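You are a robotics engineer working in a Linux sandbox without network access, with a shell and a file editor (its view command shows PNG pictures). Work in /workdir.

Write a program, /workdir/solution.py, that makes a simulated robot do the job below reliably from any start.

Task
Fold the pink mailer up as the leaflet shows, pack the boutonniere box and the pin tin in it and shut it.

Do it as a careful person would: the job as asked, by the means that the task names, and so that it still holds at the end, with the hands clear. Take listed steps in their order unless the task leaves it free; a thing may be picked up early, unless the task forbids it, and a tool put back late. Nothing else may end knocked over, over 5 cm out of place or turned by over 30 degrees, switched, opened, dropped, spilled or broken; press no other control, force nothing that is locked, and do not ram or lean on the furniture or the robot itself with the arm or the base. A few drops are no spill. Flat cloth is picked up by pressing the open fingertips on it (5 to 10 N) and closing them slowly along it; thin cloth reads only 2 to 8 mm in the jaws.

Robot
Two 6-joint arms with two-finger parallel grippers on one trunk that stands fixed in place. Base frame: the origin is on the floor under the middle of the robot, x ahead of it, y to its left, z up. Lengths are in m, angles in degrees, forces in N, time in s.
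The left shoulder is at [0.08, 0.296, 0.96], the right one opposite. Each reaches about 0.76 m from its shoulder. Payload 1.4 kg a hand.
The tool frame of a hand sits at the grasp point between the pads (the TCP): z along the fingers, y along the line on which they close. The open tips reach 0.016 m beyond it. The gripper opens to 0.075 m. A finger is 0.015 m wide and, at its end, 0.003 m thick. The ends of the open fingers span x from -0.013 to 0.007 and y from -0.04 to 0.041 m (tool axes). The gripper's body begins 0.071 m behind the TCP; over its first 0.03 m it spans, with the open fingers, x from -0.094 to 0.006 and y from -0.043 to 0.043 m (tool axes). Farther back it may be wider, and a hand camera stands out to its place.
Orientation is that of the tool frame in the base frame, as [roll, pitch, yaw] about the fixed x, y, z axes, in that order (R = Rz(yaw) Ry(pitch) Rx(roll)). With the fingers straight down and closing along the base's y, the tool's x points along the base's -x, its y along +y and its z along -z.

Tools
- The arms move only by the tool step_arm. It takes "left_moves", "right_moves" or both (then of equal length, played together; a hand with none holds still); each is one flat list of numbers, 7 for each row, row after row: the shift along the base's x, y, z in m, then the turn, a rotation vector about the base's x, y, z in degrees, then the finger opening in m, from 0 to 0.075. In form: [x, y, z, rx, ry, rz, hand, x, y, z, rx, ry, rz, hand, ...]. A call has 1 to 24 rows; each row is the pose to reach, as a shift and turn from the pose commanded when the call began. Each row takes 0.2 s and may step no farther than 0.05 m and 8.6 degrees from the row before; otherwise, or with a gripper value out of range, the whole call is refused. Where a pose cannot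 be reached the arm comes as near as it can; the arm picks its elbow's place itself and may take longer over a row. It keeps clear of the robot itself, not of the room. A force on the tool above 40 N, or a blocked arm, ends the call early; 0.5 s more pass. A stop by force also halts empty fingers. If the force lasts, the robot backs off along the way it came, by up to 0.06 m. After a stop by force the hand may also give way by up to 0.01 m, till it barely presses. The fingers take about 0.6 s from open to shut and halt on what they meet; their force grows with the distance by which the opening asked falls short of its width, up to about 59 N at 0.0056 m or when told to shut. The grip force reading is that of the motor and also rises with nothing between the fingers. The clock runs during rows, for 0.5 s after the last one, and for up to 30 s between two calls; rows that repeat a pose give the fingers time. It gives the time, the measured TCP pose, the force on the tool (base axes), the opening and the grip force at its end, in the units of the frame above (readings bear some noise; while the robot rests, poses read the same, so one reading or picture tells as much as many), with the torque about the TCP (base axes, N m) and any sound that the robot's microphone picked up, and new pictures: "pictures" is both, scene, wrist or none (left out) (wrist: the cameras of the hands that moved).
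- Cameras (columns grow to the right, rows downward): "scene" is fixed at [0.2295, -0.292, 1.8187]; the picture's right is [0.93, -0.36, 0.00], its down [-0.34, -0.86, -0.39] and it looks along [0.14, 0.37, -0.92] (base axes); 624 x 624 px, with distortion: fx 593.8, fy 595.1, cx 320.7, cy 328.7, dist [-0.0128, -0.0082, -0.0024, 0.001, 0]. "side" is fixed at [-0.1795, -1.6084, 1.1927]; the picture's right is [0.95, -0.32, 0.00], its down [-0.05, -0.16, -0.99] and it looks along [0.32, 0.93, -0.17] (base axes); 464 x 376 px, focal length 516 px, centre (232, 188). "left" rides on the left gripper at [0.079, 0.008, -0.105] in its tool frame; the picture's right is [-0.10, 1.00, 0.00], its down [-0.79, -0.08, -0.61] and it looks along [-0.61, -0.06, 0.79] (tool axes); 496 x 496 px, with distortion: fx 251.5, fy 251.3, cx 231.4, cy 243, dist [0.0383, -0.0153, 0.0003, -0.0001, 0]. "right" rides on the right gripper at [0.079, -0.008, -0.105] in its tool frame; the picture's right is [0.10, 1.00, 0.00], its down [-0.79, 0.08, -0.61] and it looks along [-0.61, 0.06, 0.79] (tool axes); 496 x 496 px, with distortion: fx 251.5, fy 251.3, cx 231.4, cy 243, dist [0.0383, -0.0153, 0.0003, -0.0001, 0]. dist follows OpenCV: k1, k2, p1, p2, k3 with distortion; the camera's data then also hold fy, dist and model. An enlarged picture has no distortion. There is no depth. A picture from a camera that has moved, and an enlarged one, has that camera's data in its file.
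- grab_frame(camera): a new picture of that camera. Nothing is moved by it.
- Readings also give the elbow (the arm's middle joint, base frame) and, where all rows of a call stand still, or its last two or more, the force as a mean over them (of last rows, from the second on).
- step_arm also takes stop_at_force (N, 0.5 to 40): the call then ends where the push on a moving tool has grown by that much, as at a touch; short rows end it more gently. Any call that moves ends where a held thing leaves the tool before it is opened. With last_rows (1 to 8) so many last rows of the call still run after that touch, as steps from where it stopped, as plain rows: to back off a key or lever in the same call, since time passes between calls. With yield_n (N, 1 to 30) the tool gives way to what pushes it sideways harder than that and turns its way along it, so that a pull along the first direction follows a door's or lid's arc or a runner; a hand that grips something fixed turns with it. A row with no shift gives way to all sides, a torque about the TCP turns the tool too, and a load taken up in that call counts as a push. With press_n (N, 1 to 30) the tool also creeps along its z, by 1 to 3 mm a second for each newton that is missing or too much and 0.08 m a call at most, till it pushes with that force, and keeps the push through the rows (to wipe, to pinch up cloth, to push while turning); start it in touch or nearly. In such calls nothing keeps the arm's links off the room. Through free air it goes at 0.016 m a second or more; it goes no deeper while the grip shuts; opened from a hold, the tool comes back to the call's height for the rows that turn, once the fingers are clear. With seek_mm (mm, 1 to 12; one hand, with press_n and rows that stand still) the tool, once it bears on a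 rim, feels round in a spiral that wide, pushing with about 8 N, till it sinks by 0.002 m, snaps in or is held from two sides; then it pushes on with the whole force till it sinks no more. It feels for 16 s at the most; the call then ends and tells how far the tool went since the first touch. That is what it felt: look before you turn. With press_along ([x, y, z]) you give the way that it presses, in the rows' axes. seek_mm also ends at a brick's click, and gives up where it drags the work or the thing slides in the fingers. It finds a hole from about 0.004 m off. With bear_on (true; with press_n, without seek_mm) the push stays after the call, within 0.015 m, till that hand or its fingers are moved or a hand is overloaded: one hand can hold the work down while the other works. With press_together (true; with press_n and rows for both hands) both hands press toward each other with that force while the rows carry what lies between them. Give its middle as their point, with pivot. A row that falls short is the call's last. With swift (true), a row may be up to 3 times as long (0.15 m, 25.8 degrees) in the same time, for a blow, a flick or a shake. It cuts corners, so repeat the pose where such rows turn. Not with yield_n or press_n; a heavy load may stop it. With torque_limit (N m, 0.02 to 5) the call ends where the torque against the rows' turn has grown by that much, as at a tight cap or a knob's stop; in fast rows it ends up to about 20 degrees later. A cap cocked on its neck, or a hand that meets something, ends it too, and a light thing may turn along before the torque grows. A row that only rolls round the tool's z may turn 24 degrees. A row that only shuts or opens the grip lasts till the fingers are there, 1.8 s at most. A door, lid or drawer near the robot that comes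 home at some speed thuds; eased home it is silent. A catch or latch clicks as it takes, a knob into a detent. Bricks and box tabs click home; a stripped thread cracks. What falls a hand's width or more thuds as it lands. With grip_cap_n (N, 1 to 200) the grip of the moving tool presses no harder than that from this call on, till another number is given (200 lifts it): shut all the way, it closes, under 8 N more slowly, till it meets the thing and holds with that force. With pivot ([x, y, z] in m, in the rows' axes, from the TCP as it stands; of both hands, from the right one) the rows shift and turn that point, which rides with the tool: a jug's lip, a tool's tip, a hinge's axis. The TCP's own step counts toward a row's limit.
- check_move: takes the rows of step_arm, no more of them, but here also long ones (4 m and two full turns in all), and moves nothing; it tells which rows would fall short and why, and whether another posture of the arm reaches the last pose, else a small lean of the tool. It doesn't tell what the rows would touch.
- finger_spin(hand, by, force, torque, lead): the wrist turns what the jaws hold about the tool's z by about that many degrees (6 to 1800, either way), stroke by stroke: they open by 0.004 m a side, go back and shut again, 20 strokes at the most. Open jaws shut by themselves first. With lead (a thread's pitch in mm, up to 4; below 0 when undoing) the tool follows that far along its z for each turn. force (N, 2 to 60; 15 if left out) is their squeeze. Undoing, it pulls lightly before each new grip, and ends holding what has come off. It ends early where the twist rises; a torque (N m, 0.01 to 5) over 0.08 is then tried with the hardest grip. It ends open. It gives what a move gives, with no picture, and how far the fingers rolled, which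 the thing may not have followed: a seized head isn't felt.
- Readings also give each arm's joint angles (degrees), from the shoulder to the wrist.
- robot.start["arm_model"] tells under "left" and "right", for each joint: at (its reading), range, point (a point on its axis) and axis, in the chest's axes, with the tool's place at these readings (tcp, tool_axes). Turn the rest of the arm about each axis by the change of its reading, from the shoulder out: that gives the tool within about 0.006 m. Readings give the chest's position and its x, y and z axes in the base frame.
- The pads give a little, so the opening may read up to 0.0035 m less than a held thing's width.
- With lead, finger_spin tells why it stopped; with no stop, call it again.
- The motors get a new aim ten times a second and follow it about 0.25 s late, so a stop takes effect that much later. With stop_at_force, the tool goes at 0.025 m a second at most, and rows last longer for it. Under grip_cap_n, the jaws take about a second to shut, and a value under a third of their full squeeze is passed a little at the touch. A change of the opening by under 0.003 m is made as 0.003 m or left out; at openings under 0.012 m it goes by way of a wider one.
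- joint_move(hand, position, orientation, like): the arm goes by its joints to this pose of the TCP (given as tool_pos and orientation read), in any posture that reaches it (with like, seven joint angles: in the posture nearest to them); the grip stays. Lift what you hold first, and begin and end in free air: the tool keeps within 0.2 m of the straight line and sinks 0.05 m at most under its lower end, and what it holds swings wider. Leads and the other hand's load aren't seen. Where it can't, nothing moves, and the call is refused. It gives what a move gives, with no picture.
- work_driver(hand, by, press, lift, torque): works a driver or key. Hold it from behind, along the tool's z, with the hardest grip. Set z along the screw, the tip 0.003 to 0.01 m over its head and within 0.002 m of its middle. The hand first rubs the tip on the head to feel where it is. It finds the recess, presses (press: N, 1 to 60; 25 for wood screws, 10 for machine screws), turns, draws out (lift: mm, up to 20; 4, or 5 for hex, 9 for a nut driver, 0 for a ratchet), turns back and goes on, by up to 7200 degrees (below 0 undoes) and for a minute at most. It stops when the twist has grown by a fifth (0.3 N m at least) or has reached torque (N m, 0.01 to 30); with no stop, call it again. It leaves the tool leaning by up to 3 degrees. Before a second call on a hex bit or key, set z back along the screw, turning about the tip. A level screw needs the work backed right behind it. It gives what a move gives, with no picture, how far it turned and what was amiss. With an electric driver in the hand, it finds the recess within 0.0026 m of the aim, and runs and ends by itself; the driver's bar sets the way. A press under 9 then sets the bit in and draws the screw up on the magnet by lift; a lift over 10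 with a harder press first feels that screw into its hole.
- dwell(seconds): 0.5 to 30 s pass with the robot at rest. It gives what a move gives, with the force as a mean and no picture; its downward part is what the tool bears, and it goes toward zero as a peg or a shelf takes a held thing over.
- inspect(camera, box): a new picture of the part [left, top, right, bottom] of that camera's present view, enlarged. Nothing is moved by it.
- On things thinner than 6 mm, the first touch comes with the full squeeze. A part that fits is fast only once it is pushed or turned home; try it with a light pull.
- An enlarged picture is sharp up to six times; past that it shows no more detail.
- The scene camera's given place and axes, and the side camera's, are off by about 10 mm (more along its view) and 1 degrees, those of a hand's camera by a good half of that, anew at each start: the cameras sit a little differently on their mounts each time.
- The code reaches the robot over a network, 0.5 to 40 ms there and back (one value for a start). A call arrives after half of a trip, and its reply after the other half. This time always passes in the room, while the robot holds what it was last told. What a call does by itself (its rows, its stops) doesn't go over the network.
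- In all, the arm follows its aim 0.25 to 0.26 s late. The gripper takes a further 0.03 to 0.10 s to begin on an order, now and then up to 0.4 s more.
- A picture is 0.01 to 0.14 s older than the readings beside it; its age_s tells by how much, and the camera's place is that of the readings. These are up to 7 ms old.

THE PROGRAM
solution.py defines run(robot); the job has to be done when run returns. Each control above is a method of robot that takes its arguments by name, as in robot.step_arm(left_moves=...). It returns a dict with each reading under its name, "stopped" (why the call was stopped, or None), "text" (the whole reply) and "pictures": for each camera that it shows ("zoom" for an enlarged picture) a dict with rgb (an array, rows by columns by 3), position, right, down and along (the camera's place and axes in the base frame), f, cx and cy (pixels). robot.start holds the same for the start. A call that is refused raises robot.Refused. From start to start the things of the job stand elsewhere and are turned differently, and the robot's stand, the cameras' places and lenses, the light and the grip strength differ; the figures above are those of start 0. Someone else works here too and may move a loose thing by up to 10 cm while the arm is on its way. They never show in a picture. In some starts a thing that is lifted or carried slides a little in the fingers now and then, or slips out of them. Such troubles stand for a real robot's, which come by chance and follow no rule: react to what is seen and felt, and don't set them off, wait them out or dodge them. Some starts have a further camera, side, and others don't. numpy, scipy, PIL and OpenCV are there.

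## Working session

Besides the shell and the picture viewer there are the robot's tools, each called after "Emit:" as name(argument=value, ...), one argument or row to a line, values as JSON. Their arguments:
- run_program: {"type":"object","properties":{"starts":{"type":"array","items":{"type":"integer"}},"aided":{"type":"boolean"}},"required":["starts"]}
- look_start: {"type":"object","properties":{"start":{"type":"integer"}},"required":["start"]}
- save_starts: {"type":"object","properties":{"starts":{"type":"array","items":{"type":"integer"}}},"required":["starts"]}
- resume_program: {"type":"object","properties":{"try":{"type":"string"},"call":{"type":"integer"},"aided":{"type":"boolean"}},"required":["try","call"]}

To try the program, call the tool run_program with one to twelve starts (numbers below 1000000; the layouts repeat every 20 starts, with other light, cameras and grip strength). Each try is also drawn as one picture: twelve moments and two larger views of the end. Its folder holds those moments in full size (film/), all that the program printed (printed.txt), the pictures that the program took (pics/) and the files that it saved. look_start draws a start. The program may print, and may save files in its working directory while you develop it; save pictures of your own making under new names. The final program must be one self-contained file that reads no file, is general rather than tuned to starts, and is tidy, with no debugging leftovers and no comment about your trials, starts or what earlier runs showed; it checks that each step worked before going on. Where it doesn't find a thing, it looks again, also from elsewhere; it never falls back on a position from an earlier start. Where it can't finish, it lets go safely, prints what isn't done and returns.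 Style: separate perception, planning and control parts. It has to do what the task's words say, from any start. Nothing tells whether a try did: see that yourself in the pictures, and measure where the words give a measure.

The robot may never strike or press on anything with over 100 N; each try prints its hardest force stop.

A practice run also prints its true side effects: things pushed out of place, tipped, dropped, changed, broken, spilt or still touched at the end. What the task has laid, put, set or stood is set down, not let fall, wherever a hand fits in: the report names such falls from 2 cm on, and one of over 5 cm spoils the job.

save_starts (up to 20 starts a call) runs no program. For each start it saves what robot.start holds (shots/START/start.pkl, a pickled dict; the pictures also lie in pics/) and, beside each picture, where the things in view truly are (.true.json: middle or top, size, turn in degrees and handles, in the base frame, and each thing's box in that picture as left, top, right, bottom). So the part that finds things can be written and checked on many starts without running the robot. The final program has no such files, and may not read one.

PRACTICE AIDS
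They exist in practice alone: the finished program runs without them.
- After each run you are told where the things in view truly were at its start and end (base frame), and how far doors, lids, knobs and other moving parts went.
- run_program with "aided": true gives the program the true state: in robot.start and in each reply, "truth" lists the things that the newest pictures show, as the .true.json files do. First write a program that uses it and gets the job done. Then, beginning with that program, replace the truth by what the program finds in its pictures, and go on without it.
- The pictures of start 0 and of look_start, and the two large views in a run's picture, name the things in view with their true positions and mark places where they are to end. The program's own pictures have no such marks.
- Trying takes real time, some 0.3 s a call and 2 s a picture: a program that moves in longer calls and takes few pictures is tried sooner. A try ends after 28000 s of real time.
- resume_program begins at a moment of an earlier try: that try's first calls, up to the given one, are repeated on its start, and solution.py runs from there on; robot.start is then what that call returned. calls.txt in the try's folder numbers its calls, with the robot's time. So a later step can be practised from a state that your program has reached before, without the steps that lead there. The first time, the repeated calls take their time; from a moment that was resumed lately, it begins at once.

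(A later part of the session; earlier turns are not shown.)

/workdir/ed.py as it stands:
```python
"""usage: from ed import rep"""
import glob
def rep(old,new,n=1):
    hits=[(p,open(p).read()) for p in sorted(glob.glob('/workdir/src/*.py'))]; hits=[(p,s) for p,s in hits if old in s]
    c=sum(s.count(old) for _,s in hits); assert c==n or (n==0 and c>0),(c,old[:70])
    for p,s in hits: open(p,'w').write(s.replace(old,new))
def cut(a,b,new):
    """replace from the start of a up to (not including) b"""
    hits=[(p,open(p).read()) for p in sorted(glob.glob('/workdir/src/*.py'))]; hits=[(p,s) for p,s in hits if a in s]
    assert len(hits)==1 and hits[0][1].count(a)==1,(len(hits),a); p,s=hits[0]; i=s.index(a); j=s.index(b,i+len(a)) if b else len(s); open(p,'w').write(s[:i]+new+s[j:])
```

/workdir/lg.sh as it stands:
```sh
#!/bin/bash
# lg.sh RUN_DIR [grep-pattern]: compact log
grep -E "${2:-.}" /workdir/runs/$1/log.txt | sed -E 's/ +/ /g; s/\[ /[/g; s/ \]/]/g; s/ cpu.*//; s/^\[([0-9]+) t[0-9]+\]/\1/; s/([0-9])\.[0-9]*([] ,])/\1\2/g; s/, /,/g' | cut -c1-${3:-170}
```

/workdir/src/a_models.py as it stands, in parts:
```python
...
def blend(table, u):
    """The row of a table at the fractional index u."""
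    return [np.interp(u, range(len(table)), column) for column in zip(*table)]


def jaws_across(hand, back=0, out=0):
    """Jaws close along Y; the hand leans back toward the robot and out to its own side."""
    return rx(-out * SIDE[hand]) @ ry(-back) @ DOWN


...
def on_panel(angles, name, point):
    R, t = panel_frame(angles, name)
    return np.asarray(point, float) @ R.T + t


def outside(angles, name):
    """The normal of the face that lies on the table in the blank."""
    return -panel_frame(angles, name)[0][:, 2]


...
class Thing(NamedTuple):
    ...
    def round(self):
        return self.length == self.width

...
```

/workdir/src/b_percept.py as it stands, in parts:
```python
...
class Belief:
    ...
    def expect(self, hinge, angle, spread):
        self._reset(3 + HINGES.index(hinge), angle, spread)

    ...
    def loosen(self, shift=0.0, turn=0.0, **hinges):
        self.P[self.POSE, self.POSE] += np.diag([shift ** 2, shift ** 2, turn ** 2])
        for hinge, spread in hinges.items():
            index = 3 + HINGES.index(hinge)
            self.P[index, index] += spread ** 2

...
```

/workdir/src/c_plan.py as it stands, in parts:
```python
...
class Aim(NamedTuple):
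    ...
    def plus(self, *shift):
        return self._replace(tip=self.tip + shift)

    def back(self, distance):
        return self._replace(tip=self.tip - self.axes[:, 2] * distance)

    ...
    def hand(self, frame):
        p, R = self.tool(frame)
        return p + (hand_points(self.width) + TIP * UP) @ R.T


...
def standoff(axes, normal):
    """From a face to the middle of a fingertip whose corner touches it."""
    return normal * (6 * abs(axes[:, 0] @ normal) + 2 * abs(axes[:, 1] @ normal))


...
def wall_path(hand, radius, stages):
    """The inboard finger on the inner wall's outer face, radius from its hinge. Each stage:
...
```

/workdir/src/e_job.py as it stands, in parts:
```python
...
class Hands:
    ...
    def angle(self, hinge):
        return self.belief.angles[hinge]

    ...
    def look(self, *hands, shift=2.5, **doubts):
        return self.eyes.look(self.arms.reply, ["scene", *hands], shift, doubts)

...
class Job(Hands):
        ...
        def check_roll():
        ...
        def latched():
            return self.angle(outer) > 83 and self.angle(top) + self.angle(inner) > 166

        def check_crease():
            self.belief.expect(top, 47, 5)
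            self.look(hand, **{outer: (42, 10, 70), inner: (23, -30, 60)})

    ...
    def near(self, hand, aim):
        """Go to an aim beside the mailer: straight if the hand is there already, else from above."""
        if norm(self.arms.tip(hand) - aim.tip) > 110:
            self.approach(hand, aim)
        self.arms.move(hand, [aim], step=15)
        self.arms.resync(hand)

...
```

```bash
cd /workdir && sed -n 430,835p src/e_job.py
```

```text
        angles = self.belief.angles
        fingers = [behind_lid(self.first, angles["B"])[1]] if angles["B"] < 70 else []
        goal = self.planner.farthest(self.belief.pose, self.planner.home, angles, fingers)
        goal[0] = max(goal[0], 404)
        for _ in range(3):
            if not self.lies_at(goal, shift, turn):
                self.drag(self.planner.slides(self.belief.pose, goal, angles, ("lI", "rI"))[0][1])

    def loosen_walls(self):
        for flap in ("lI", "rI"):
            self.prise(flap)
        self.bring_out(10, 3)
        self.prise("F")

    def back_wall(self):
        """Card springs back, so each wall is folded far past square and held there a while."""
        hand, s = self.first, SIDE[self.first]
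        if self.angle("B") < 85:
            self.bring_out(20, 6)
            with self.holding(OTHER[hand], Aim(vec(0, -146 * s, CARD), jaws_across(OTHER[hand], 15, 36)), (0, 0, -24)):
                self.bend("the back wall does not stay up", hand, lambda: self.swing_lid(151, 25, 86), "B", (88, 40, 104),
                          85, 78, L=(0, -40, 12))

    def front_wall(self):
        hand, arms, s = self.first, self.arms, SIDE[self.first]

        def act():
            start = self.angle("F")
            path = front_path(hand, start)
            self.approach(hand, path(start).plus(-18, 0, 25))
            arms.settle(hand, path(start).plus(-18, 0, 1))
            arms.move(hand, [path(start).plus(-2, 0, 0)], step=5)
            lead = arms.follow(hand, path, [*np.arange(start, 60, 6), *np.linspace(max(65, start), 150, 10)])
            arms.wait(20)
            arms.ease_back(hand, path, range(140, 60, -10), lead)
            arms.move(hand, [path(65).plus(-20, 0, 40)], step=10)
            self.withdraw(hand)

        if self.angle("F") < 74:
            self.bring_out(12, 4)
            with self.holding(OTHER[hand], Aim(vec(23, -38 * s, CARD), jaws_along(OTHER[hand], 30, 10)), (0, 0, -26), 60):
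                self.bend("the front wall does not stay up", hand, act, "F", (81, 0, 100), 74, 66,
                          lFE=(-18, -36, 6), rFE=(-18, -36, 6))

    @contextmanager
    def front_gripped(self, hand):
        """Hold the front wall by its faces, from above."""
        arms = self.arms
        aim = Aim(on_panel(self.belief.angles, "F", [-97, 30 * SIDE[hand], CARD / 2]), jaws_along(hand, 35), 30)
        self.approach(hand, aim.plus(0, 0, 50))
        arms.settle(hand, aim)
        if not 1 < arms.jaws(hand, 0, 45) < 7:
            raise Blocked("the front wall was missed")
        arms.resync(hand)
        yield aim._replace(jaws=0)
        arms.jaws(hand, 30)
        arms.move(hand, [arms.here(hand).plus(0, 0, 60)], step=15)
        self.withdraw(hand)

    def recentre(self):
        """Slide the mailer back by its front wall if it has wandered."""
        goal = self.planner.farthest(self.belief.pose, self.planner.home, self.belief.angles)
        for _ in range(2):
            if self.lies_at(goal, 18, 6):
                break
            hand, front = LEFT if self.belief.pose[1] > goal[1] + 40 else RIGHT, self.angle("F")
            with self.front_gripped(hand) as aim:
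                way = glide(self.belief.pose, goal, 4)
                self.arms.play({hand: [self.arms.row_for(hand, aim.plus(0, 0, 2), pose) for pose in way]}, 10, 3)
                self.belief.expect_pose(goal, 8, 4)
            self.look(*SIDE, **{} if "F" in self.eyes.fixed else {"F": (front + 3, front - 10, 100)})

    # ---- Ears and side walls

    def base_held(self, hand):
        return self.holding(hand, Aim(vec(-7, 42 * SIDE[hand], CARD), jaws_across(hand, 29, 10)), (0, 0, -22), 100)

    def ear(self, hand, wall):
        arms, s, ear = self.arms, SIDE[hand], hand[0] + wall + "E"

        def act():
            path, start = ear_path(hand, wall, self.belief.angles), self.angle(ear)
            entry = path(start).plus(14 if wall == "B" else -14, 0, 0)
            self.approach(hand, entry.plus(-10, 45 * s, 0) if wall == "B" else entry.plus(0, 0, 30))
            arms.move(hand, [entry], step=10)
            lead = arms.follow(hand, path, [start, *np.linspace(start + 10, 157, 13)])
            arms.wait(10)
            arms.ease_back(hand, path, range(147, 70, -10), lead)
            arms.move(hand, [path(72).back(20).plus(0, 0, 60)], step=12)
            self.withdraw(hand)

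        now = self.angle(wall)
        self.bend("an ear does not stay in", hand, act, ear, (92, -30, 120), 72, 55, **{wall: (now - 3, now - 18, 96)})

    def first_ears(self):
        self.recentre()
        if min(self.angle(self.first[0] + ear) for ear in ("FE", "BE")) < 72:
            with self.base_held(OTHER[self.first]):
                for wall in "FB":
                    self.ear(self.first, wall)

    def square_walls(self, hand):
        """Bring back and front wall upright, for a side wall closes only over square ears."""
        arms, s = self.arms, SIDE[hand]

        def pull_back():
            axes = jaws_along(hand, 38, 12)

            def at(wall, lid):
                return Aim(on_panel({"B": wall, "L": lid}, "K", [276, 50 * s, 0]), axes, 50, -near_finger(axes))

            wall, lid = self.angle("B"), self.angle("L")
            arms.move(hand, [at(90, 0)._replace(tip=vec(0, 200 * s, 280))])
            arms.over(hand, at(wall, lid).plus(16, 0, 0), 280)
            arms.move(hand, [at(min(wall + 3, 88), lid), at(88, lid + 2), at(91, lid + 10)], step=5)
            arms.wait(3)
            arms.move(hand, [at(86, lid)], step=3)
            arms.move(hand, [at(86, lid).plus(0, 0, 45)], step=10)
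            arms.move(hand, [at(90, 0)._replace(tip=vec(-30, 200 * s, 260))])
            self.withdraw(hand)

        def push_front():
            def at(a):
                axes = jaws_along(hand, 28, 28)
                return Aim(on_panel({"F": a}, "F", [-108, 60 * s, 0]) + standoff(axes, outside({"F": a}, "F")), axes)

            entry = at(self.angle("F")).plus(-12, 0, 0)
            self.approach(hand, entry)
            arms.move(hand, [at(90).plus(10, -4 * s, 4)], step=4)
            arms.wait(3)
            arms.move(hand, [entry], step=3)
            self.withdraw(hand)

        self.bend("the back wall leans out", hand, pull_back, "B", (90, 66, 102), 86, 80)
        self.bend("the front wall leans out", hand, push_front, "F", (91, 66, 104), 86, 80)

    def side_wall(self, hand):
        """Three passes: stand the outer wall up, crease its top, roll the inner wall into its slots."""
        arms, s = self.arms, SIDE[hand]
        outer, top, inner = (hand[0] + k for k in "OTI")

        def folds():
            return [self.angle(k) for k in (outer, top, inner)]

        def stand_up():
            path = wall_path(hand, 49, raise_stages(self.angle(inner)))
            self.approach(hand, path(0).plus(0, 18 * s, 22))
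            arms.settle(hand, path(0).plus(0, 18 * s, 2))
            arms.move(hand, [path(0).plus(0, 0, 1)], step=5)
            lead = arms.follow(hand, path, np.arange(0.5, 4.1, 0.5))
            arms.wait(3)
            arms.ease_back(hand, path, (3.5, 3, 2.5, 2, 1.6), lead)
            arms.move(hand, [path(1.6).plus(0, 25 * s, 0)] * 2)

        def crease():
            path = wall_path(hand, 20, crease_stages(*folds()))
            self.near(hand, path(0).plus(0, 20 * s, 0))
            arms.settle(hand, path(0))
            lead = arms.follow(hand, path, np.arange(1, 7.1, 0.5), most=24)
            arms.wait(5)
            arms.move(hand, [path(7).plus(*lead * k) for k in (0.8, 0.6)], step=5)
            arms.ease_back(hand, path, np.arange(7.5, 12.1, 0.5), lead * 0.6)
            arms.move(hand, [path(12).plus(0, 20 * s, 20)] * 2)

        def roll():
            path = wall_path(hand, 49, roll_stages(*folds()))
            self.near(hand, path(0).plus(0, 15 * s, 15))
            arms.settle(hand, path(0))
            arms.follow(hand, path, np.arange(1, 8.1, 0.5), most=12)
            astride = Aim(vec(-12, 84.8 * s, path(8).tip[2]), path(8).axes, 18)
            self.latch(hand, astride)
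            astride = arms.here(hand).opened(min(OPEN, max(26, arms.width(hand) + 8)))
            arms.jaws(hand, astride.width)
            arms.resync(hand)
            arms.move(hand, [astride, astride.plus(0, 0, 70)], step=15)
            self.withdraw(hand)

        def check_roll():
            self.belief.expect(top, 80, 3)
            self.look(hand, **{outer: (90, 20, 94), inner: (99, -10, 110)})
            if not latched():
                both = self.angle(top) + self.angle(inner)
                self.belief.expect(top, min(50, both / 2), 8)
                self.belief.expect(inner, both - min(50, both / 2), 8)
                self.look(hand)

        def latched():
            return self.angle(outer) > 83 and self.angle(top) + self.angle(inner) > 166

        def check_crease():
            self.belief.expect(top, 47, 5)
            self.look(hand, **{outer: (42, 10, 70), inner: (23, -30, 60)})

        self.belief.loosen(**{top: 2})
        self.bend("a side wall does not stand up", hand, stand_up, outer, (46, 0, 70), 30, 22,
                  **{inner: (self.angle(inner) + 7, 0, 50)})
        self.achieve("the top of a side wall is not creased", hand, crease, check_crease,
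                     lambda: self.angle(top) + self.angle(inner) > 52)
        self.achieve("a side wall's tabs do not hold", hand, roll, check_roll, latched)
        square = {outer: 90, "F": 90, "B": 89.5, hand[0] + "FE": 90, hand[0] + "BE": 90}
        for hinge, angle in (square | {top: 80, inner: 99}).items():
            self.belief.expect(hinge, angle, 0.7)
            self.eyes.fixed.add(hinge)

    def near(self, hand, aim):
        """Go to an aim beside the mailer: straight if the hand is there already, else from above."""
        if norm(self.arms.tip(hand) - aim.tip) > 110:
            self.approach(hand, aim)
        self.arms.move(hand, [aim], step=15)
        self.arms.resync(hand)

    def latch(self, hand, astride):
        """Pinch the two walls together, then draw the inner one down till its tabs click."""
        arms = self.arms
        arms.heard = ""
        for _ in range(4):
            arms.move(hand, [astride], step=6)
            if arms.jaws(hand, 2, 9) > 24:
                break
            if arms.width(hand) > 10.8:
                arms.jaws(hand, 2, 35)
                arms.jaws(hand, 15)
                arms.jaws(hand, 2, 9)
            pinch = arms.here(hand)
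            arms.resync(hand)
            for force in (6, 12, 18, 24, 30):
                done = "click" in arms.heard
                arms.move(hand, [pinch.pushing((0, 0, -force))], step=4)
                if done:
                    break
            arms.move(hand, [pinch], step=5)
            arms.jaws(hand, 18)
            if "click" in arms.heard:
                break

    def top_held(self, hand):
        """Pressing on a side wall's top also seats its tabs."""
        s = SIDE[hand]
        return self.holding(hand, Aim(vec(-5, 85 * s, 68), jaws_across(hand, 5, 28)), (0, -6 * s, -29), 35)

    def first_side(self):
        hand = OTHER[self.first]
        self.recentre()
        if hand[0] + "O" not in self.eyes.fixed:
            with self.base_held(self.first):
                for wall in "FB":
                    self.ear(hand, wall)
                if self.angle(hand[0] + "O") < 20:
                    self.square_walls(hand)
                self.side_wall(hand)

    def second_side(self):
        hand, arms, wing = self.first, self.arms, self.first[0] + "W"

        def flatten_wing():
            path = unwing_path(hand, self.belief.angles)
            self.approach(hand, path(0).plus(-15, 0, 0).back(30))
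            arms.move(hand, [path(0).plus(-15, 0, 0)])
            lead = arms.follow(hand, path, np.linspace(0, 1, 6), most=22)
            arms.wait(5)
            arms.ease_back(hand, path, (0.8, 0.6, 0.4, 0.2), lead)
            arms.move(hand, [path(0.2).back(60)], step=10)
            self.withdraw(hand)

        self.recentre()
        if hand[0] + "O" not in self.eyes.fixed:
            with self.base_held(OTHER[hand]):
                self.achieve("a wing stands in the side wall's way", hand, flatten_wing,
                             lambda: self.look(hand, L=self.about("L", 12), **{wing: (-4, -24, 34)}),
                             lambda: self.angle(wing) < 4, lambda: self.angle(wing) < 10)
                self.side_wall(hand)

    # ---- The lid

    def wings(self):
        arms = self.arms
        self.recentre()
        for hand, s in SIDE.items():
            wing = hand[0] + "W"

            def act():
                path, start = wing_path(hand, self.belief.angles), self.angle(wing)
                self.approach(hand, path(start).plus(16, 45 * s, 20), 170)
                arms.move(hand, [path(start).plus(16, 0, 0)], step=12)
                arms.settle(hand, path(start).plus(4, 0, 0))
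                lead = arms.follow(hand, path, np.linspace(start + 8, 157, 15), most=16)
                arms.wait(10)
                arms.ease_back(hand, path, range(147, 70, -10), lead)
                arms.move(hand, [path(72).plus(0, 50 * s, 20)], step=12)
                self.withdraw(hand)

            if self.angle(wing) < 87:
                with self.front_gripped(OTHER[hand]) as aim, \
                        self.pressing(OTHER[hand], aim, (0, 4.5 * s, -14)):
                    self.bend("a wing does not stay in", hand, act, wing, (92, -14, 116), 87, 80, L=self.about("L", 12))

    def shut(self):
        hand, arms = LEFT, self.arms

        def crease_tuck():
            grip = tuck_grip(hand, self.angle("L"), self.angle("K")).opened(50)
            arms.move(hand, [grip.back(70).plus(0, 60, 0), grip.back(70)])
            arms.resync(hand)
            arms.move(hand, [grip.back(70)] * 2)
            self.glance(hand)
            lid, tuck = self.angle("L"), self.angle("K")
            arms.settle(hand, tuck_grip(hand, lid, tuck).opened(50))
            if 1 < arms.jaws(hand, 0, 30) < 7:
                arms.move(hand, [tuck_grip(hand, lid - 12 * u, tuck + (92 - tuck) * u) for u in np.linspace(0, 1, 14)[1:]])
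                arms.wait(10)
                arms.move(hand, [tuck_grip(hand, lid - 12 * u, 55 + 37 * u) for u in np.linspace(1, 0, 7)[1:]])
                tuck = 55
            arms.jaws(hand, 40)
            arms.move(hand, [tuck_grip(hand, lid, tuck).opened(40).back(70)] * 2, step=15)
            arms.resync(hand)

        def swing():
            path = shut_path(hand, self.angle("L"), self.angle("K"))
            arms.move(hand, [path(0).plus(0, 0, 55)])
            arms.resync(hand)
            arms.move(hand, [path(0).plus(0, 0, 20)], step=15)
            arms.settle(hand, path(0).plus(0, 0, 4))
            lead = arms.follow(hand, path, np.arange(0, 10.1, 0.5), most=14, gain=0.6)
            path = lid_home_path(hand, path(10).width)
            arms.follow(hand, path, (72, 74, 76, 78, 82, 86, 89, 90), most=8, gain=0.5, lead=lead / 2)
            arms.wait(2)
            arms.move(hand, [path(90).pushing((0, 0, 0)).plus(0, 0, up) for up in (4, 20, 100)], step=10)
            self.withdraw(hand)

        def press():
            def at(a):
                return Aim(on_panel({"B": 90.5, "L": a}, "L", [215, 0, -2]), jaws_across(hand, 15, 15))

            start = self.angle("L")
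            self.approach(hand, at(start).plus(0, 0, 30))
            for a, force in zip(np.linspace(min(start + 5, 90), 90, 5), (2, 4, 6, 9, 12)):
                arms.move(hand, [at(a).pushing((0, 0, -force))], step=4)
            arms.wait(8)
            arms.move(hand, [at(90).plus(0, 0, 5)], step=5)
            self.withdraw(hand)

        def check_swing():
            self.belief.expect("K", 90, 8)
            self.look(hand, L=(88, 0, 94))
            if self.angle("L") < 70:
                self.look(hand, K=(70, 30, 120))

        self.recentre()
        with self.top_held(hand):
            arms.wait(1)
        with self.top_held(OTHER[hand]):
            self.bend("the tuck is not creased", hand, crease_tuck, "K", (53, -6, 76), 44, 36, L=self.about("L", 14))
            self.achieve("the tuck is not inside the front wall", hand, swing, check_swing, lambda: self.angle("L") > 70)
            self.achieve("the lid is not quite shut", hand, press, check_swing, lambda: self.angle("L") > 87.5,
                         lambda: self.angle("L") > 84)
        arms.wait(5)
        self.look(*SIDE, L=(90, 40, 94))
        if self.angle("L") < 84:
            raise Blocked("the lid has sprung up")

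    # ---- All of it

    def find_again(self):
        """Look with every hinge in doubt that is not latched; if that fails, with the arms aside."""
        doubts = {k: (a, a - 30, min(a + 20, 120)) for k, a in self.belief.angles.items()
                  if k not in self.eyes.fixed and k[1:] != "T" and abs(a) > 4}
        try:
            self.look(*SIDE, shift=8, **doubts)
        except Lost:
            self.stand_aside()
            try:
                self.look(shift=8, **doubts)
            finally:
                self.come_in()
                self.withdraw(*SIDE)

    def do(self, step):
        """Run a step; after a mishap, back off, look, and take the step up again."""
        reason = None
        for _ in range(4):
            try:
                if reason and self.planner:
                    self.find_again()
                return step()
            except Mishap as why:
                reason = why
                self.back_off(*SIDE)
        raise Unfinished(reason)


def run(robot):
    job = Job(robot)
    steps = job.steps()
    for index, (_, step) in enumerate(steps):
        try:
            job.do(step)
        except (Unfinished, robot.Refused) as why:
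            job.back_off(*SIDE)
            print(f"Stopped: {why}. Not done:", "; ".join(name for name, _ in steps[index:]))
            return
    print("The mailer is folded, packed and shut.")
```

```bash
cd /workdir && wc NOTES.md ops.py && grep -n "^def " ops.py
```

```text
   65  1874 10815 NOTES.md
  279  1012 22982 ops.py
  344  2886 33797 total
2:def ratchet(s,key,h,inner,u,R0,span,ups=(24,32,36),cap=12,F=18,a0=-2.5,dz=0.06):
15:def servo(s,h,pts,RR,w=0,f=0,lim=15,**k):
20:def guard(s):
23:def lift(s,h,z=150):
25:def slide(s,h,goal,head,RR,xy=(0,0),F=12):
34:def park(s,h,y=.25,x=.36): 
36:def slide(s,h,goal,head,RR,xy=(0,0),F=4,w=.075):
44:def things(s):
47:def movebox(s,h,to,yaw):
53:def prise2(s,key,h,inner,u,R0,span,up=36,cap=10,F=20,a0=-2.5,t=4):
62:def gripF(s,h,y,top=118,t0=28,out=0):
72:def follow(s,h,fn,vals,key=None,lim=32,gain=.85,every=2,off=None,**k):
84:def foldF(s,h,y,top=150,t=10):
96:def ORI(h,yaw,out,spin): return Rz(yaw*SG[h])@Rx(-out*SG[h])@Rz(-spin*SG[h])@DOWN
98:def foldE(s,h,wall,top=157,t=10,z=20,r=44):
108:def touchF(s,h):
115:def touchB(s,h):
122:def wallfn(h,tab,x,r):
130:def back(s,h,fn,us,off):
132:def wall1(s,h,x=-12):
137:def wall2(s,h,x=-12):
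144:def roll(s,h,x=-12,r=49):
164:def holdin(s,h):
167:def letgo(s,h,RR,d=100):
169:def unwing(s,h):
177:def settle(s,h,p,RR,w=0,f=0,n=3):
185:def pressT(s,h,side,F=25,out=40):
189:def carry(s,h,goal,head,out=15,y=30):
194:def rolltab(O,T,I): return [(O-8,T,I,42,20,75),(O,T,I,42,20,75),((O+90)/2,T+5,I+4,38,22,75),(88,T+10,I+8,32,25,75),(90,78,I+16,26,28,75),(90,84,54,20,30,64),(90,84,72,12,30,44),(90,80,86,7,30,28),(90,76,96,4,30,18)]
195:def grabF(s,h,F=0,out=35):
199:def dropF(s,h):
201:def carryF(s,h,goal,head):
203:def pack(s,h,name,to,RR,depth,w0,ht):
209:def wingfn(s,h,r=40,z=186):
216:def foldW(s,h,top=157,t=10):
221:def pressT(s,h,F=30):
224:def unT(s,h):
226:def kgrip(h,out=45,y=25,r=34):
230:def creaseK(s,h,top=92):
236:def lidtab(L0,K0): return np.array([(L0,K0,-8,20,0),(L0+4,K0+10,-8,15,1),(L0+6,75,-8,10,2),(48,87,-8,5,3),(48,98,-8,2,3),(48,108,-20,0,1.5),(52,117,-20,0,0),(62,116,-20,0,0),(71,110,-20,0,0)],float)
237:def creaseL(s,h,top=72):
244:def lidfn(h,tab,r=34,y=-5):
251:def shut(s,h):
260:def lidfn2(h,tab,r=38,e=28,y=-5):
268:def shut2(s,h):
```

```bash
cd /workdir && ls runs | tail -12 && ./lg.sh 067_start3 "look|=====|follow|jaws|NOTE|BACK" 200 | tail -45
```

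```text
060_start6
060_start8
061_start0
061_start17
061_start3
062_start17
063_start17
063_start3
064_start3
065_start3
066_start3
067_start3
446 jaws first_side>recentre>front_gripped r 0 45 -> 2 
448 jaws first_side>recentre>front_gripped r 30 200 -> 29 
453 look first_side>recentre slr [90,77,78] [417 -7 -0] d[-2 4 0] F=88(79?!) B=72(74?) L=6(0?) lFE=92 lBE=92 lI=20 lW=28 rFE=-13 rBE=-15 rI=23
456 look first_side>holding>approach l [91] [417 -7 0] d[-2 4 0] F=88 B=72(75) L=6(0) lFE=92 lBE=92 lI=20 lW=28 rFE=-13 rBE=-15(-17?) rI=23
471 look ear>act>approach r [86] [418 -7 0] d[-1 4 0] F=88 B=72(75) L=6(0?) lFE=92 lBE=92 lI=20 lW=28 rFE=-13 rBE=-15(-17?) rI=23
486 follow first_side>ear>act r aim [-36 -47 25] tip [-36 -47 25] lead [-3 1 0] F [1,-0,-0]
492 look first_side>ear sr [89,86] [417 -7 -0] d[-2 4 0] F=78 B=74 lFE=92 lBE=92 lI=20 lW=28 rFE=93 rBE=-16 rI=22
495 look ear>act>approach r [89] [418 -7 -0] d[-2 5 0] F=78 B=74 lFE=92 lBE=92 lI=20 lW=28 rFE=93 rBE=-16 rI=22(20)
510 follow first_side>ear>act r aim [38 -46 25] tip [37 -46 24] lead [1 -0 2] F [-2,0,1]
516 look first_side>ear sr [95,84] [418 -7 -0] d[-2 4 0] F=78 B=75 lFE=92 lBE=93(91) lI=20 lW=28 rFE=93 rBE=93 rI=21
526 look first_side>square_walls sr [95,78] [418 -7 -0] d[-2 4 0] F=78 B=90 lFE=92 lBE=93(91) lI=19 lW=25 rFE=93 rBE=93 rI=21
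529 look square_walls>push_front>approach r [75] [418 -6 -0] d[-2 5 0] F=78 B=91 lFE=92 lBE=93(91) lI=19 lW=25 rFE=93 rBE=93 rI=21
535 look first_side>square_walls sr [94,74] [418 -7 -0] d[-2 4 0] F=88 B=91 lFE=92 lBE=93(91) lI=20 lW=25 rFE=93 rBE=93 rI=19
538 look side_wall>stand_up>approach r [85] [418 -7 -0] d[-2 4 0] F=89 B=90 lFE=92 lBE=93(91) lI=20 lW=24 rFE=93 rBE=93 rI=19
551 follow first_side>side_wall>stand_up r aim [-12 -62 114] tip [-12 -63 115] lead [-2 0 -2] F [1,-0,-0]
556 look first_side>side_wall sr [95,91] [418 -7 -0] d[-2 4 0] F=88 B=91 lFE=92 lBE=93(91) lI=19 lW=24 rFE=93 rBE=93 rO=45 rI=27(26)
572 follow first_side>side_wall>crease r aim [-12 -64 54] tip [-11 -61 55] lead [-6 -8 -8] F [-0,0,4]
578 look first_side>side_wall>check_crease sr [90,80] [419 -8 0] d[-2 4 0] F=88 B=90 lFE=92 lBE=93(91) lI=19 lW=24 rFE=93(88) rBE=90(89) rO=39 rT=43(16!) rI=28(55!)
596 NOTE stopped in row 1 (right hand): the held thing left the tool; the commanded pose is now the measured stopped in row 1 (right hand): the held thing left the tool; the commanded pose is now the 
597 follow first_side>side_wall>roll r aim [-12 -71 20] tip [-13 -74 19] lead [-2 -3 -0] F [-0,0,-1]
603 jaws side_wall>roll>latch r 2 9 -> 11 F=88 B=90 lFE=91 lBE=91 rFE=90 rBE=90 rO=90 rT=54 rI=123
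607 jaws side_wall>roll>latch r 2 35 -> 9 F=88 B=90 lFE=91 lBE=91 rFE=90 rBE=90 rO=90 rT=58 rI=121
608 jaws side_wall>roll>latch r 15 200 -> 15 
613 jaws side_wall>roll>latch r 2 9 -> 10 F=88 B=90 lFE=91 lBE=91 rFE=90 rBE=90 rO=90 rT=57 rI=121
620 jaws side_wall>roll>latch r 18 200 -> 18 
625 jaws side_wall>roll>latch r 2 9 -> 9 F=88 B=90 lFE=91 lBE=91 rFE=90 rBE=90 rO=90 rT=59 rI=121
632 jaws side_wall>roll>latch r 18 200 -> 18 
638 jaws side_wall>roll>latch r 2 9 -> 9 F=88 B=90 lFE=91 lBE=91 rFE=90 rBE=90 rO=90 rT=59 rI=120
645 jaws side_wall>roll>latch r 18 200 -> 18 
651 jaws side_wall>roll>latch r 2 9 -> 10 F=88 B=90 lFE=91 lBE=91 rFE=90 rBE=90 rO=90 rT=58 rI=120
659 jaws side_wall>roll>latch r 18 200 -> 16 
661 jaws first_side>side_wall>roll r 26 200 -> 24 
665 look first_side>side_wall>check_roll sr [93,62] [421 -11 0] d[-1 4 0] F=88 B=90 lFE=92 lBE=93(91) lI=19 lW=24 rFE=93(89) rBE=90 rO=50(90?!) rT=82(58?!) rI=25(75!)
667 look first_side>side_wall>check_roll sr [94,65] [421 -11 0] d[-1 4 0] F=88 B=89 lFE=92 lBE=93(91) lI=20 lW=24 rFE=93(89) rBE=90 rO=51(90?!) rT=51(58?!) rI=61(75!)
670 look roll>near>approach r [75] [421 -11 0] d[-2 5 0] F=88 B=89 lFE=92 lBE=93(91) lI=19 lW=24 rFE=93(89) rBE=90 rO=52 rT=48(35!) rI=62(75!)
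681 NOTE stopped in row 2 (right hand): the force on the tool passed its limit at 41 N (the readings are from ol passed its limit at 41 N (the readings are from after the stop); the commanded pose is 
681 BACK OFF ('right',) first_side>side_wall stopped in row 2 (right hand): the force on the tool passed its limit at 41 N (the readings are from
682 NOTE stopped in row 3 (right hand): the force on the tool passed its limit at 48 N (the readings are from ol passed its limit at 48 N (the readings are from after the stop); the commanded pose is 
687 look first_side>side_wall>check_roll sr [84,56] [422 -13 0] d[-1 4 0] F=88 B=89 lFE=92(88) lBE=93(91) lI=19 lW=24 rFE=94 rBE=91 rO=37(52?!) rT=83(35?!) rI=5(59!)
689 look first_side>side_wall>check_roll sr [95,67] [422 -13 0] d[-2 4 0] F=88 B=89 lFE=92(88) lBE=93(91) lI=19 lW=24 rFE=93 rBE=91 rO=40(52?!) rT=41(35?!) rI=46(59!)
708 follow first_side>side_wall>roll r aim [-12 -71 20] tip [-10 -58 21] lead [-1 -11 -1] F [-2,-0,1]
713 jaws side_wall>roll>latch r 2 9 -> 60 F=85 B=86 lFE=88 lBE=91 rFE=82 rBE=91 rO=47 rT=30 rI=82
714 jaws first_side>side_wall>roll r 68 200 -> 68 
719 look first_side>side_wall>check_roll sr [57,19] [47,17] [76,55] [77,50] [76,53] [422 2 1] d[-0 4 0] F=88(85) B=87 lFE=92(88) lBE=93(91) lI=19 lW=24 rFE=93(82!) rBE=91 rO=44(48) rT=80(30?!) rI=24(7
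721 look first_side>side_wall>check_roll sr [90,64] [421 2 1] d[-1 4 0] F=85 B=86 lFE=92(88) lBE=94(91) lI=20 lW=24 rFE=93(82!) rBE=91 rO=46(48) rT=52(30?!) rI=56(75!)
```

```bash
cd /workdir && sed -n 122,163p ops.py
```

```text
def wallfn(h,tab,x,r):
    n=h[0]; f=-SG[h]; tab=np.array(tab,float)
    def fn(u):
        O,T,I,out,back,w=[np.interp(u,range(len(tab)),c) for c in tab.T]; A={n+'O':O,n+'T':T,n+'I':I}
        RR=OB(h,back,out); nn=-frames(A)[n+'I'][0][:,2]; g=np.radians(max(0,100-out-O-T-I)); e=62-r
        p=place(A,n+'I',[x,SG[h]*(222.2-e*np.cos(g)),-e*np.sin(g)])
        return p+nn*(6*abs(RR[:,0]@nn)+2*abs(RR[:,1]@nn)),RR,w/1000,f
    return fn
def back(s,h,fn,us,off):
    s.mv(h,[s.P(h,fn(u)[0]+off*k,*fn(u)[1:]) for u,k in zip(us,np.linspace(.9,0,len(us)))],step=.012)
def wall1(s,h,x=-12):
    n=h[0]; i0=s.A[n+'I']; fn=wallfn(h,[(0,0,i0,50,0,0),(15,4,i0+8,50,0,0),(40,8,i0+13,50,10,0),(65,8,i0+13,50,15,0),(88,8,i0+13,48,20,0)],x,49)
    p,RR=fn(0)[:2]; p[2]=max(p[2],8); q=p+[0,SG[h]*18,0]; s.hover(h,q+[0,0,20],RR,0,zs=130); o=settle(s,h,q+[0,0,3],RR); s.mv(h,[s.P(h,p+o+[0,0,1],RR,0)],step=.005)
    off=follow(s,h,fn,np.arange(.5,4.1,.5),[n+'O',n+'T',n+'I'],every=8); s.last=s.r.dwell(seconds=3)
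    back(s,h,fn,[3.5,3,2.5,2,1.6],off); s.mv(h,[s.P(h,fn(1.6)[0]+[0,SG[h]*25,0],*fn(1.6)[1:])],pictures='wrist'); s.sync(h); s.st('w1')
def wall2(s,h,x=-12):
    n=h[0]; O,T,I=[s.A[n+k] for k in 'OTI']; j=I+8
    fn=wallfn(h,[(O-8,T,I,50,15,0),(O,T,I,50,15,0),((O+90)/2,T+5,j,50,15,0),(90,T+10,j,50,15,0),(90,40,j,48,18,0),(90,60,j,42,20,0),(90,80,j,35,22,0),(90,98,j,30,22,0)],x,20)
    p,RR=fn(0)[:2]; s.mv(h,[s.P(h,p+[0,SG[h]*20,0],RR,0)],step=.015); s.sync(h); o=settle(s,h,p,RR)
    off=follow(s,h,fn,np.arange(1,7.1,.5),[n+'O',n+'T',n+'I'],every=3,off=o,lim=24); s.last=s.r.dwell(seconds=5); s.mv(h,HOLD,pictures='wrist'); s.st('w2top')
    fb=wallfn(h,[(90,98,j,30,22,0),(90,75,j,35,22,0),(75,60,j-5,45,18,0),(60,55,I,50,15,0),(45,50,I,50,15,0),(35,45,I,50,15,0)],x,20)
    s.mv(h,[s.P(h,fn(7)[0]+off*k,*fn(7)[1:]) for k in (.8,.6)],step=.005); back(s,h,fb,np.arange(.5,5.1,.5),off*.6); s.mv(h,[s.P(h,fb(5)[0]+[0,SG[h]*20,20],*fb(5)[1:])],pictures='wrist'); s.sync(h); s.st('w2')
def roll(s,h,x=-12,r=49):
    n=h[0]; O,T,I=[s.A[n+k] for k in 'OTI']
    fn=wallfn(h,rolltab(O,T,I),x,r)
    p,RR=fn(0)[:2]; s.mv(h,[s.P(h,p+[0,SG[h]*15,15],RR,0)],step=.015); s.sync(h); o=settle(s,h,p,RR)
    K=[n+'O',n+'T',n+'I']
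    off=follow(s,h,fn,np.arange(1,8.1,.5),K,off=o,every=3,lim=12)
    p,RR,w,f=fn(8); c=np.array([x,SG[h]*84.8,p[2]])
    def pinch(cap):
        s.mv(h,[s.P(h,c,RR,0.002)]+HOLD*6,grip_cap_n=cap,pictures='wrist'); s.st('pinch',h)
    for i in range(3):
        pinch(9)
        if s.last[h+'_width']>.0108: pinch(35); s.mv(h,[s.P(h,c,RR,0.014)]+HOLD*2); pinch(9)
        t=s.tip(h); s.sync(h); ok=False
        for F in (6,12,18,24,30):
            s.mv(h,[s.P(h,t,RR,.002,0,(0,0,-F))],step=.004,pictures='wrist'); s.track(); print(F,s.tip(h).round(),s.F(h).round(),s.last[h+'_grip_force'],s.A[n+'T'],s.A[n+'I'],s.last.get('heard'))
            if ok: break
            ok='click' in s.last['text']
        s.mv(h,[s.P(h,t,RR,.002)],step=.005); s.mv(h,[s.P(h,c,RR,.016)]+HOLD*2)
        if ok: break
    s.mv(h,[s.P(h,c,RR,.026)]+HOLD,grip_cap_n=200); s.sync(h); settle(s,h,c,RR,.026); s.mv(h,[s.P(h,c+[0,0,70],RR,.026)],step=.015); s.sync(h); s.look(); s.st('rolled')
```

```bash
cd /workdir
python3 - <<'E'
from ed import rep,cut
rep('''                          85, 78, L=(0, -40, 12))''','''                          85, 78, L=(0, -40, 12), lBE=(-14, -26, 2), rBE=(-14, -26, 2))''')
cut('def wall_path(hand, radius, stages):','def unwing_path','''def wall_path(hand, stages):
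    """The inboard finger on the inner wall's outer face. Each stage: the angles of outer wall, top
    and inner wall, the finger's distance from the last hinge, the hand's lean out and back, and
    its opening. The outboard finger keeps outside the outer wall."""
    s, names = SIDE[hand], [hand[0] + k for k in "OTI"]

    def path(u):
        *folds, radius, out, back, width = blend(stages, u)
        now, axes = dict(zip(names, folds)), jaws_across(hand, back, out)
        slant, depth = max(0, 100 - out - sum(folds)), 62 - radius
        tip = on_panel(now, names[2], [-12, s * (222.2 - depth * cos(slant)), -depth * sin(slant)])
        tip = tip + standoff(axes, outside(now, names[2]))
        normal = outside(now, names[0])
        gap = (on_panel(now, names[0], [0, 100 * s, 0]) - tip) @ normal / (s * axes[:, 1] @ normal)
        return Aim(vec(*tip[:2], max(tip[2], 8)), axes, min(OPEN, max(width, gap)) if width else 0, -s)
    return path


def raise_stages(inner):
    return [(0, 0, inner, 49, 50, 0, 0), (15, 4, inner + 8, 49, 50, 0, 0), (40, 8, inner + 13, 49, 50, 10, 0),
            (65, 8, inner + 13, 49, 50, 15, 0), (88, 8, inner + 13, 49, 48, 20, 0)]


def crease_stages(outer, top, inner):
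    """The finger bears close to the top and drags away from it, so that the top's hinge yields
    rather than the inner wall's. The way back leads to where the wall springs."""
    j = inner + 6
    return [(outer - 8, top, inner, 7, 50, 15, 0), (outer, top, inner, 7, 50, 15, 0),
            ((outer + 90) / 2, top + 5, j, 7, 50, 15, 0), (90, top + 10, j, 8, 50, 15, 0),
            (90, max(40, top + 15), j, 10, 48, 18, 0), (90, max(60, top + 20), j, 12, 42, 20, 0),
            (90, 80, j, 14, 35, 22, 0), (90, 98, j, 15, 30, 22, 0), (90, 75, j, 15, 35, 22, 0),
            (75, 60, j - 4, 15, 45, 18, 0), (60, 55, inner, 15, 50, 15, 0), (45, 50, inner, 15, 50, 15, 0),
            (35, 45, inner, 15, 50, 15, 0)]


def roll_stages(outer, top, inner):
    """A wall that has been rolled before is too flat on top to be drawn up by the inboard finger;
    the outboard one then pushes the outer wall."""
    end = [(90, 80, max(86, inner + 22), 49, 7, 30, 28), (90, 76, 96, 49, 4, 30, 18)]
    if top + inner > 92:
        start = [(a, top, inner + more, 46, 96 - a + (90 - a) / 5, 25, 1)
                 for a, more in ((outer - 6, 0), (outer, 0), ((outer + 90) / 2, 2), (88, 4))]
        return start + [(90, top + (84 - top) * u, inner + (80 - inner) * u, 48, 6, 28, 1) for u in (0.3, 0.6, 0.9)] + end
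    return [(outer - 8, top, inner, 49, 42, 20, 75), (outer, top, inner, 49, 42, 20, 75),
            ((outer + 90) / 2, top + 5, inner + 4, 49, 38, 22, 75), (88, top + 10, inner + 8, 49, 32, 25, 75),
            (90, 78, inner + 16, 49, 26, 28, 75), (90, 84, max(54, inner + 20), 49, 20, 30, 64),
            (90, 84, max(72, inner + 24), 49, 12, 30, 44), *end]


''')
rep('end = [(90, 80, max(86, inner + 22), 49, 7, 30, 28),','end = [(90, 80, 86, 49, 7, 30, 28),')
rep('wall_path(hand, 49, ','wall_path(hand, ',3)
rep('wall_path(hand, 20, ','wall_path(hand, ')
rep('''            self.near(hand, path(0).plus(0, 15 * s, 15))
            arms.settle''','''            self.near(hand, path(0).back(35))
            arms.settle''')
cut('        def check_roll():','        def latched():','''        def check_roll():
            if "click" in arms.heard:
                self.belief.expect(top, 80, 3)
                self.look(hand, **{outer: (90, 80, 94), inner: (99, 85, 110)})
            else:
                self.belief.expect(top, 45, 8)
                self.look(hand, **{outer: (52, 20, 94), inner: (65, 0, 134)})

''')
cut('        def check_crease():','        self.belief.loosen(**{top: 2})','''        def check_crease():
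            self.belief.expect(top, 40, 5)
            self.look(hand, **{outer: (42, 10, 70), inner: (30, -30, 60)})
            self.belief.loosen(**{top: 20, inner: 20})
            self.look(hand, shift=0)

''')
rep('''lambda: self.angle(top) + self.angle(inner) > 52)''','''lambda: self.angle(top) > 36, lambda: self.angle(top) + self.angle(inner) > 52, tries=2)''')
E
python3 - <<'E'
import sys; sys.path.insert(0,'/workdir/src')
from e_job import *
np.set_printoptions(precision=0,suppress=True)
for st in (roll_stages(40,47,23),roll_stages(50,45,65),crease_stages(45,0,26)):
    p=wall_path(LEFT,st)
    for u in range(len(st)):
        a=p(u); print(np.array(st[u]),a.tip,round(a.width),a.tip+a.axes[:,1]*a.width)
    print()
E
```

```text
[32 47 23 49 42 20 75] [-12. 139.  92.] 75 [-12. 195.  41.]
[40 47 23 49 42 20 75] [-12. 126.  98.] 75 [-12. 181.  47.]
[65. 52. 27. 49. 38. 22. 75.] [-12.  75.  98.] 75 [-12. 134.  52.]
[88 57 31 49 32 25 75] [-12.  36.  79.] 75 [-12. 100.  39.]
[90 78 39 49 26 28 75] [-12.  36.  50.] 75 [-12. 103.  17.]
[90 84 54 49 20 30 64] [-12.  45.  34.] 64 [-12. 105.  12.]
[90 84 72 49 12 30 44] [-12.  58.  24.] 44 [-12. 101.  15.]
[90 80 86 49  7 30 28] [-12.  66.  21.] 28 [-12.  94.  18.]
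[90 76 96 49  4 30 18] [-12.  71.  20.] 19 [-12.  90.  19.]

[44. 45. 65. 46. 61. 25.  1.] [-12.  96.  78.] 53 [-12. 122.  32.]
[50. 45. 65. 46. 54. 25.  1.] [-12.  88.  78.] 53 [-12. 119.  36.]
[70. 45. 67. 46. 30. 25.  1.] [-12.  62.  72.] 52 [-12. 106.  46.]
[88. 45. 69. 46.  8. 25.  1.] [-12.  41.  59.] 51 [-12.  92.  51.]
[90. 57. 70. 48.  6. 28.  1.] [-12.  41.  46.] 49 [-12.  90.  41.]
[90. 68. 74. 48.  6. 28.  1.] [-12.  49.  34.] 41 [-12.  90.  30.]
[90. 80. 78. 48.  6. 28.  1.] [-12.  60.  25.] 30 [-12.  90.  22.]
[90 80 86 49  7 30 28] [-12.  66.  21.] 28 [-12.  94.  18.]
[90 76 96 49  4 30 18] [-12.  71.  20.] 19 [-12.  90.  19.]

[37  0 26  7 50 15  0] [-12. 152.  49.] 0 [-12. 152.  49.]
[45  0 26  7 50 15  0] [-12. 145.  58.] 0 [-12. 145.  58.]
[68.  5. 32.  7. 50. 15.  0.] [-12. 117.  76.] 0 [-12. 117.  76.]
[90 10 32  8 50 15  0] [-12.  84.  81.] 0 [-12.  84.  81.]
[90 40 32 10 48 18  0] [-12.  76.  79.] 0 [-12.  76.  79.]
[90 60 32 12 42 20  0] [-12.  70.  74.] 0 [-12.  70.  74.]
[90 80 32 14 35 22  0] [-12.  67.  67.] 0 [-12.  67.  67.]
[90 98 32 15 30 22  0] [-12.  67.  59.] 0 [-12.  67.  59.]
[90 75 32 15 35 22  0] [-12.  66.  68.] 0 [-12.  66.  68.]
[75 60 28 15 45 18  0] [-12.  87.  77.] 0 [-12.  87.  77.]
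[60 55 26 15 50 15  0] [-12. 108.  76.] 0 [-12. 108.  76.]
[45 50 26 15 50 15  0] [-12. 129.  69.] 0 [-12. 129.  69.]
[35 45 26 15 50 15  0] [-12. 142.  61.] 0 [-12. 142.  61.]
```

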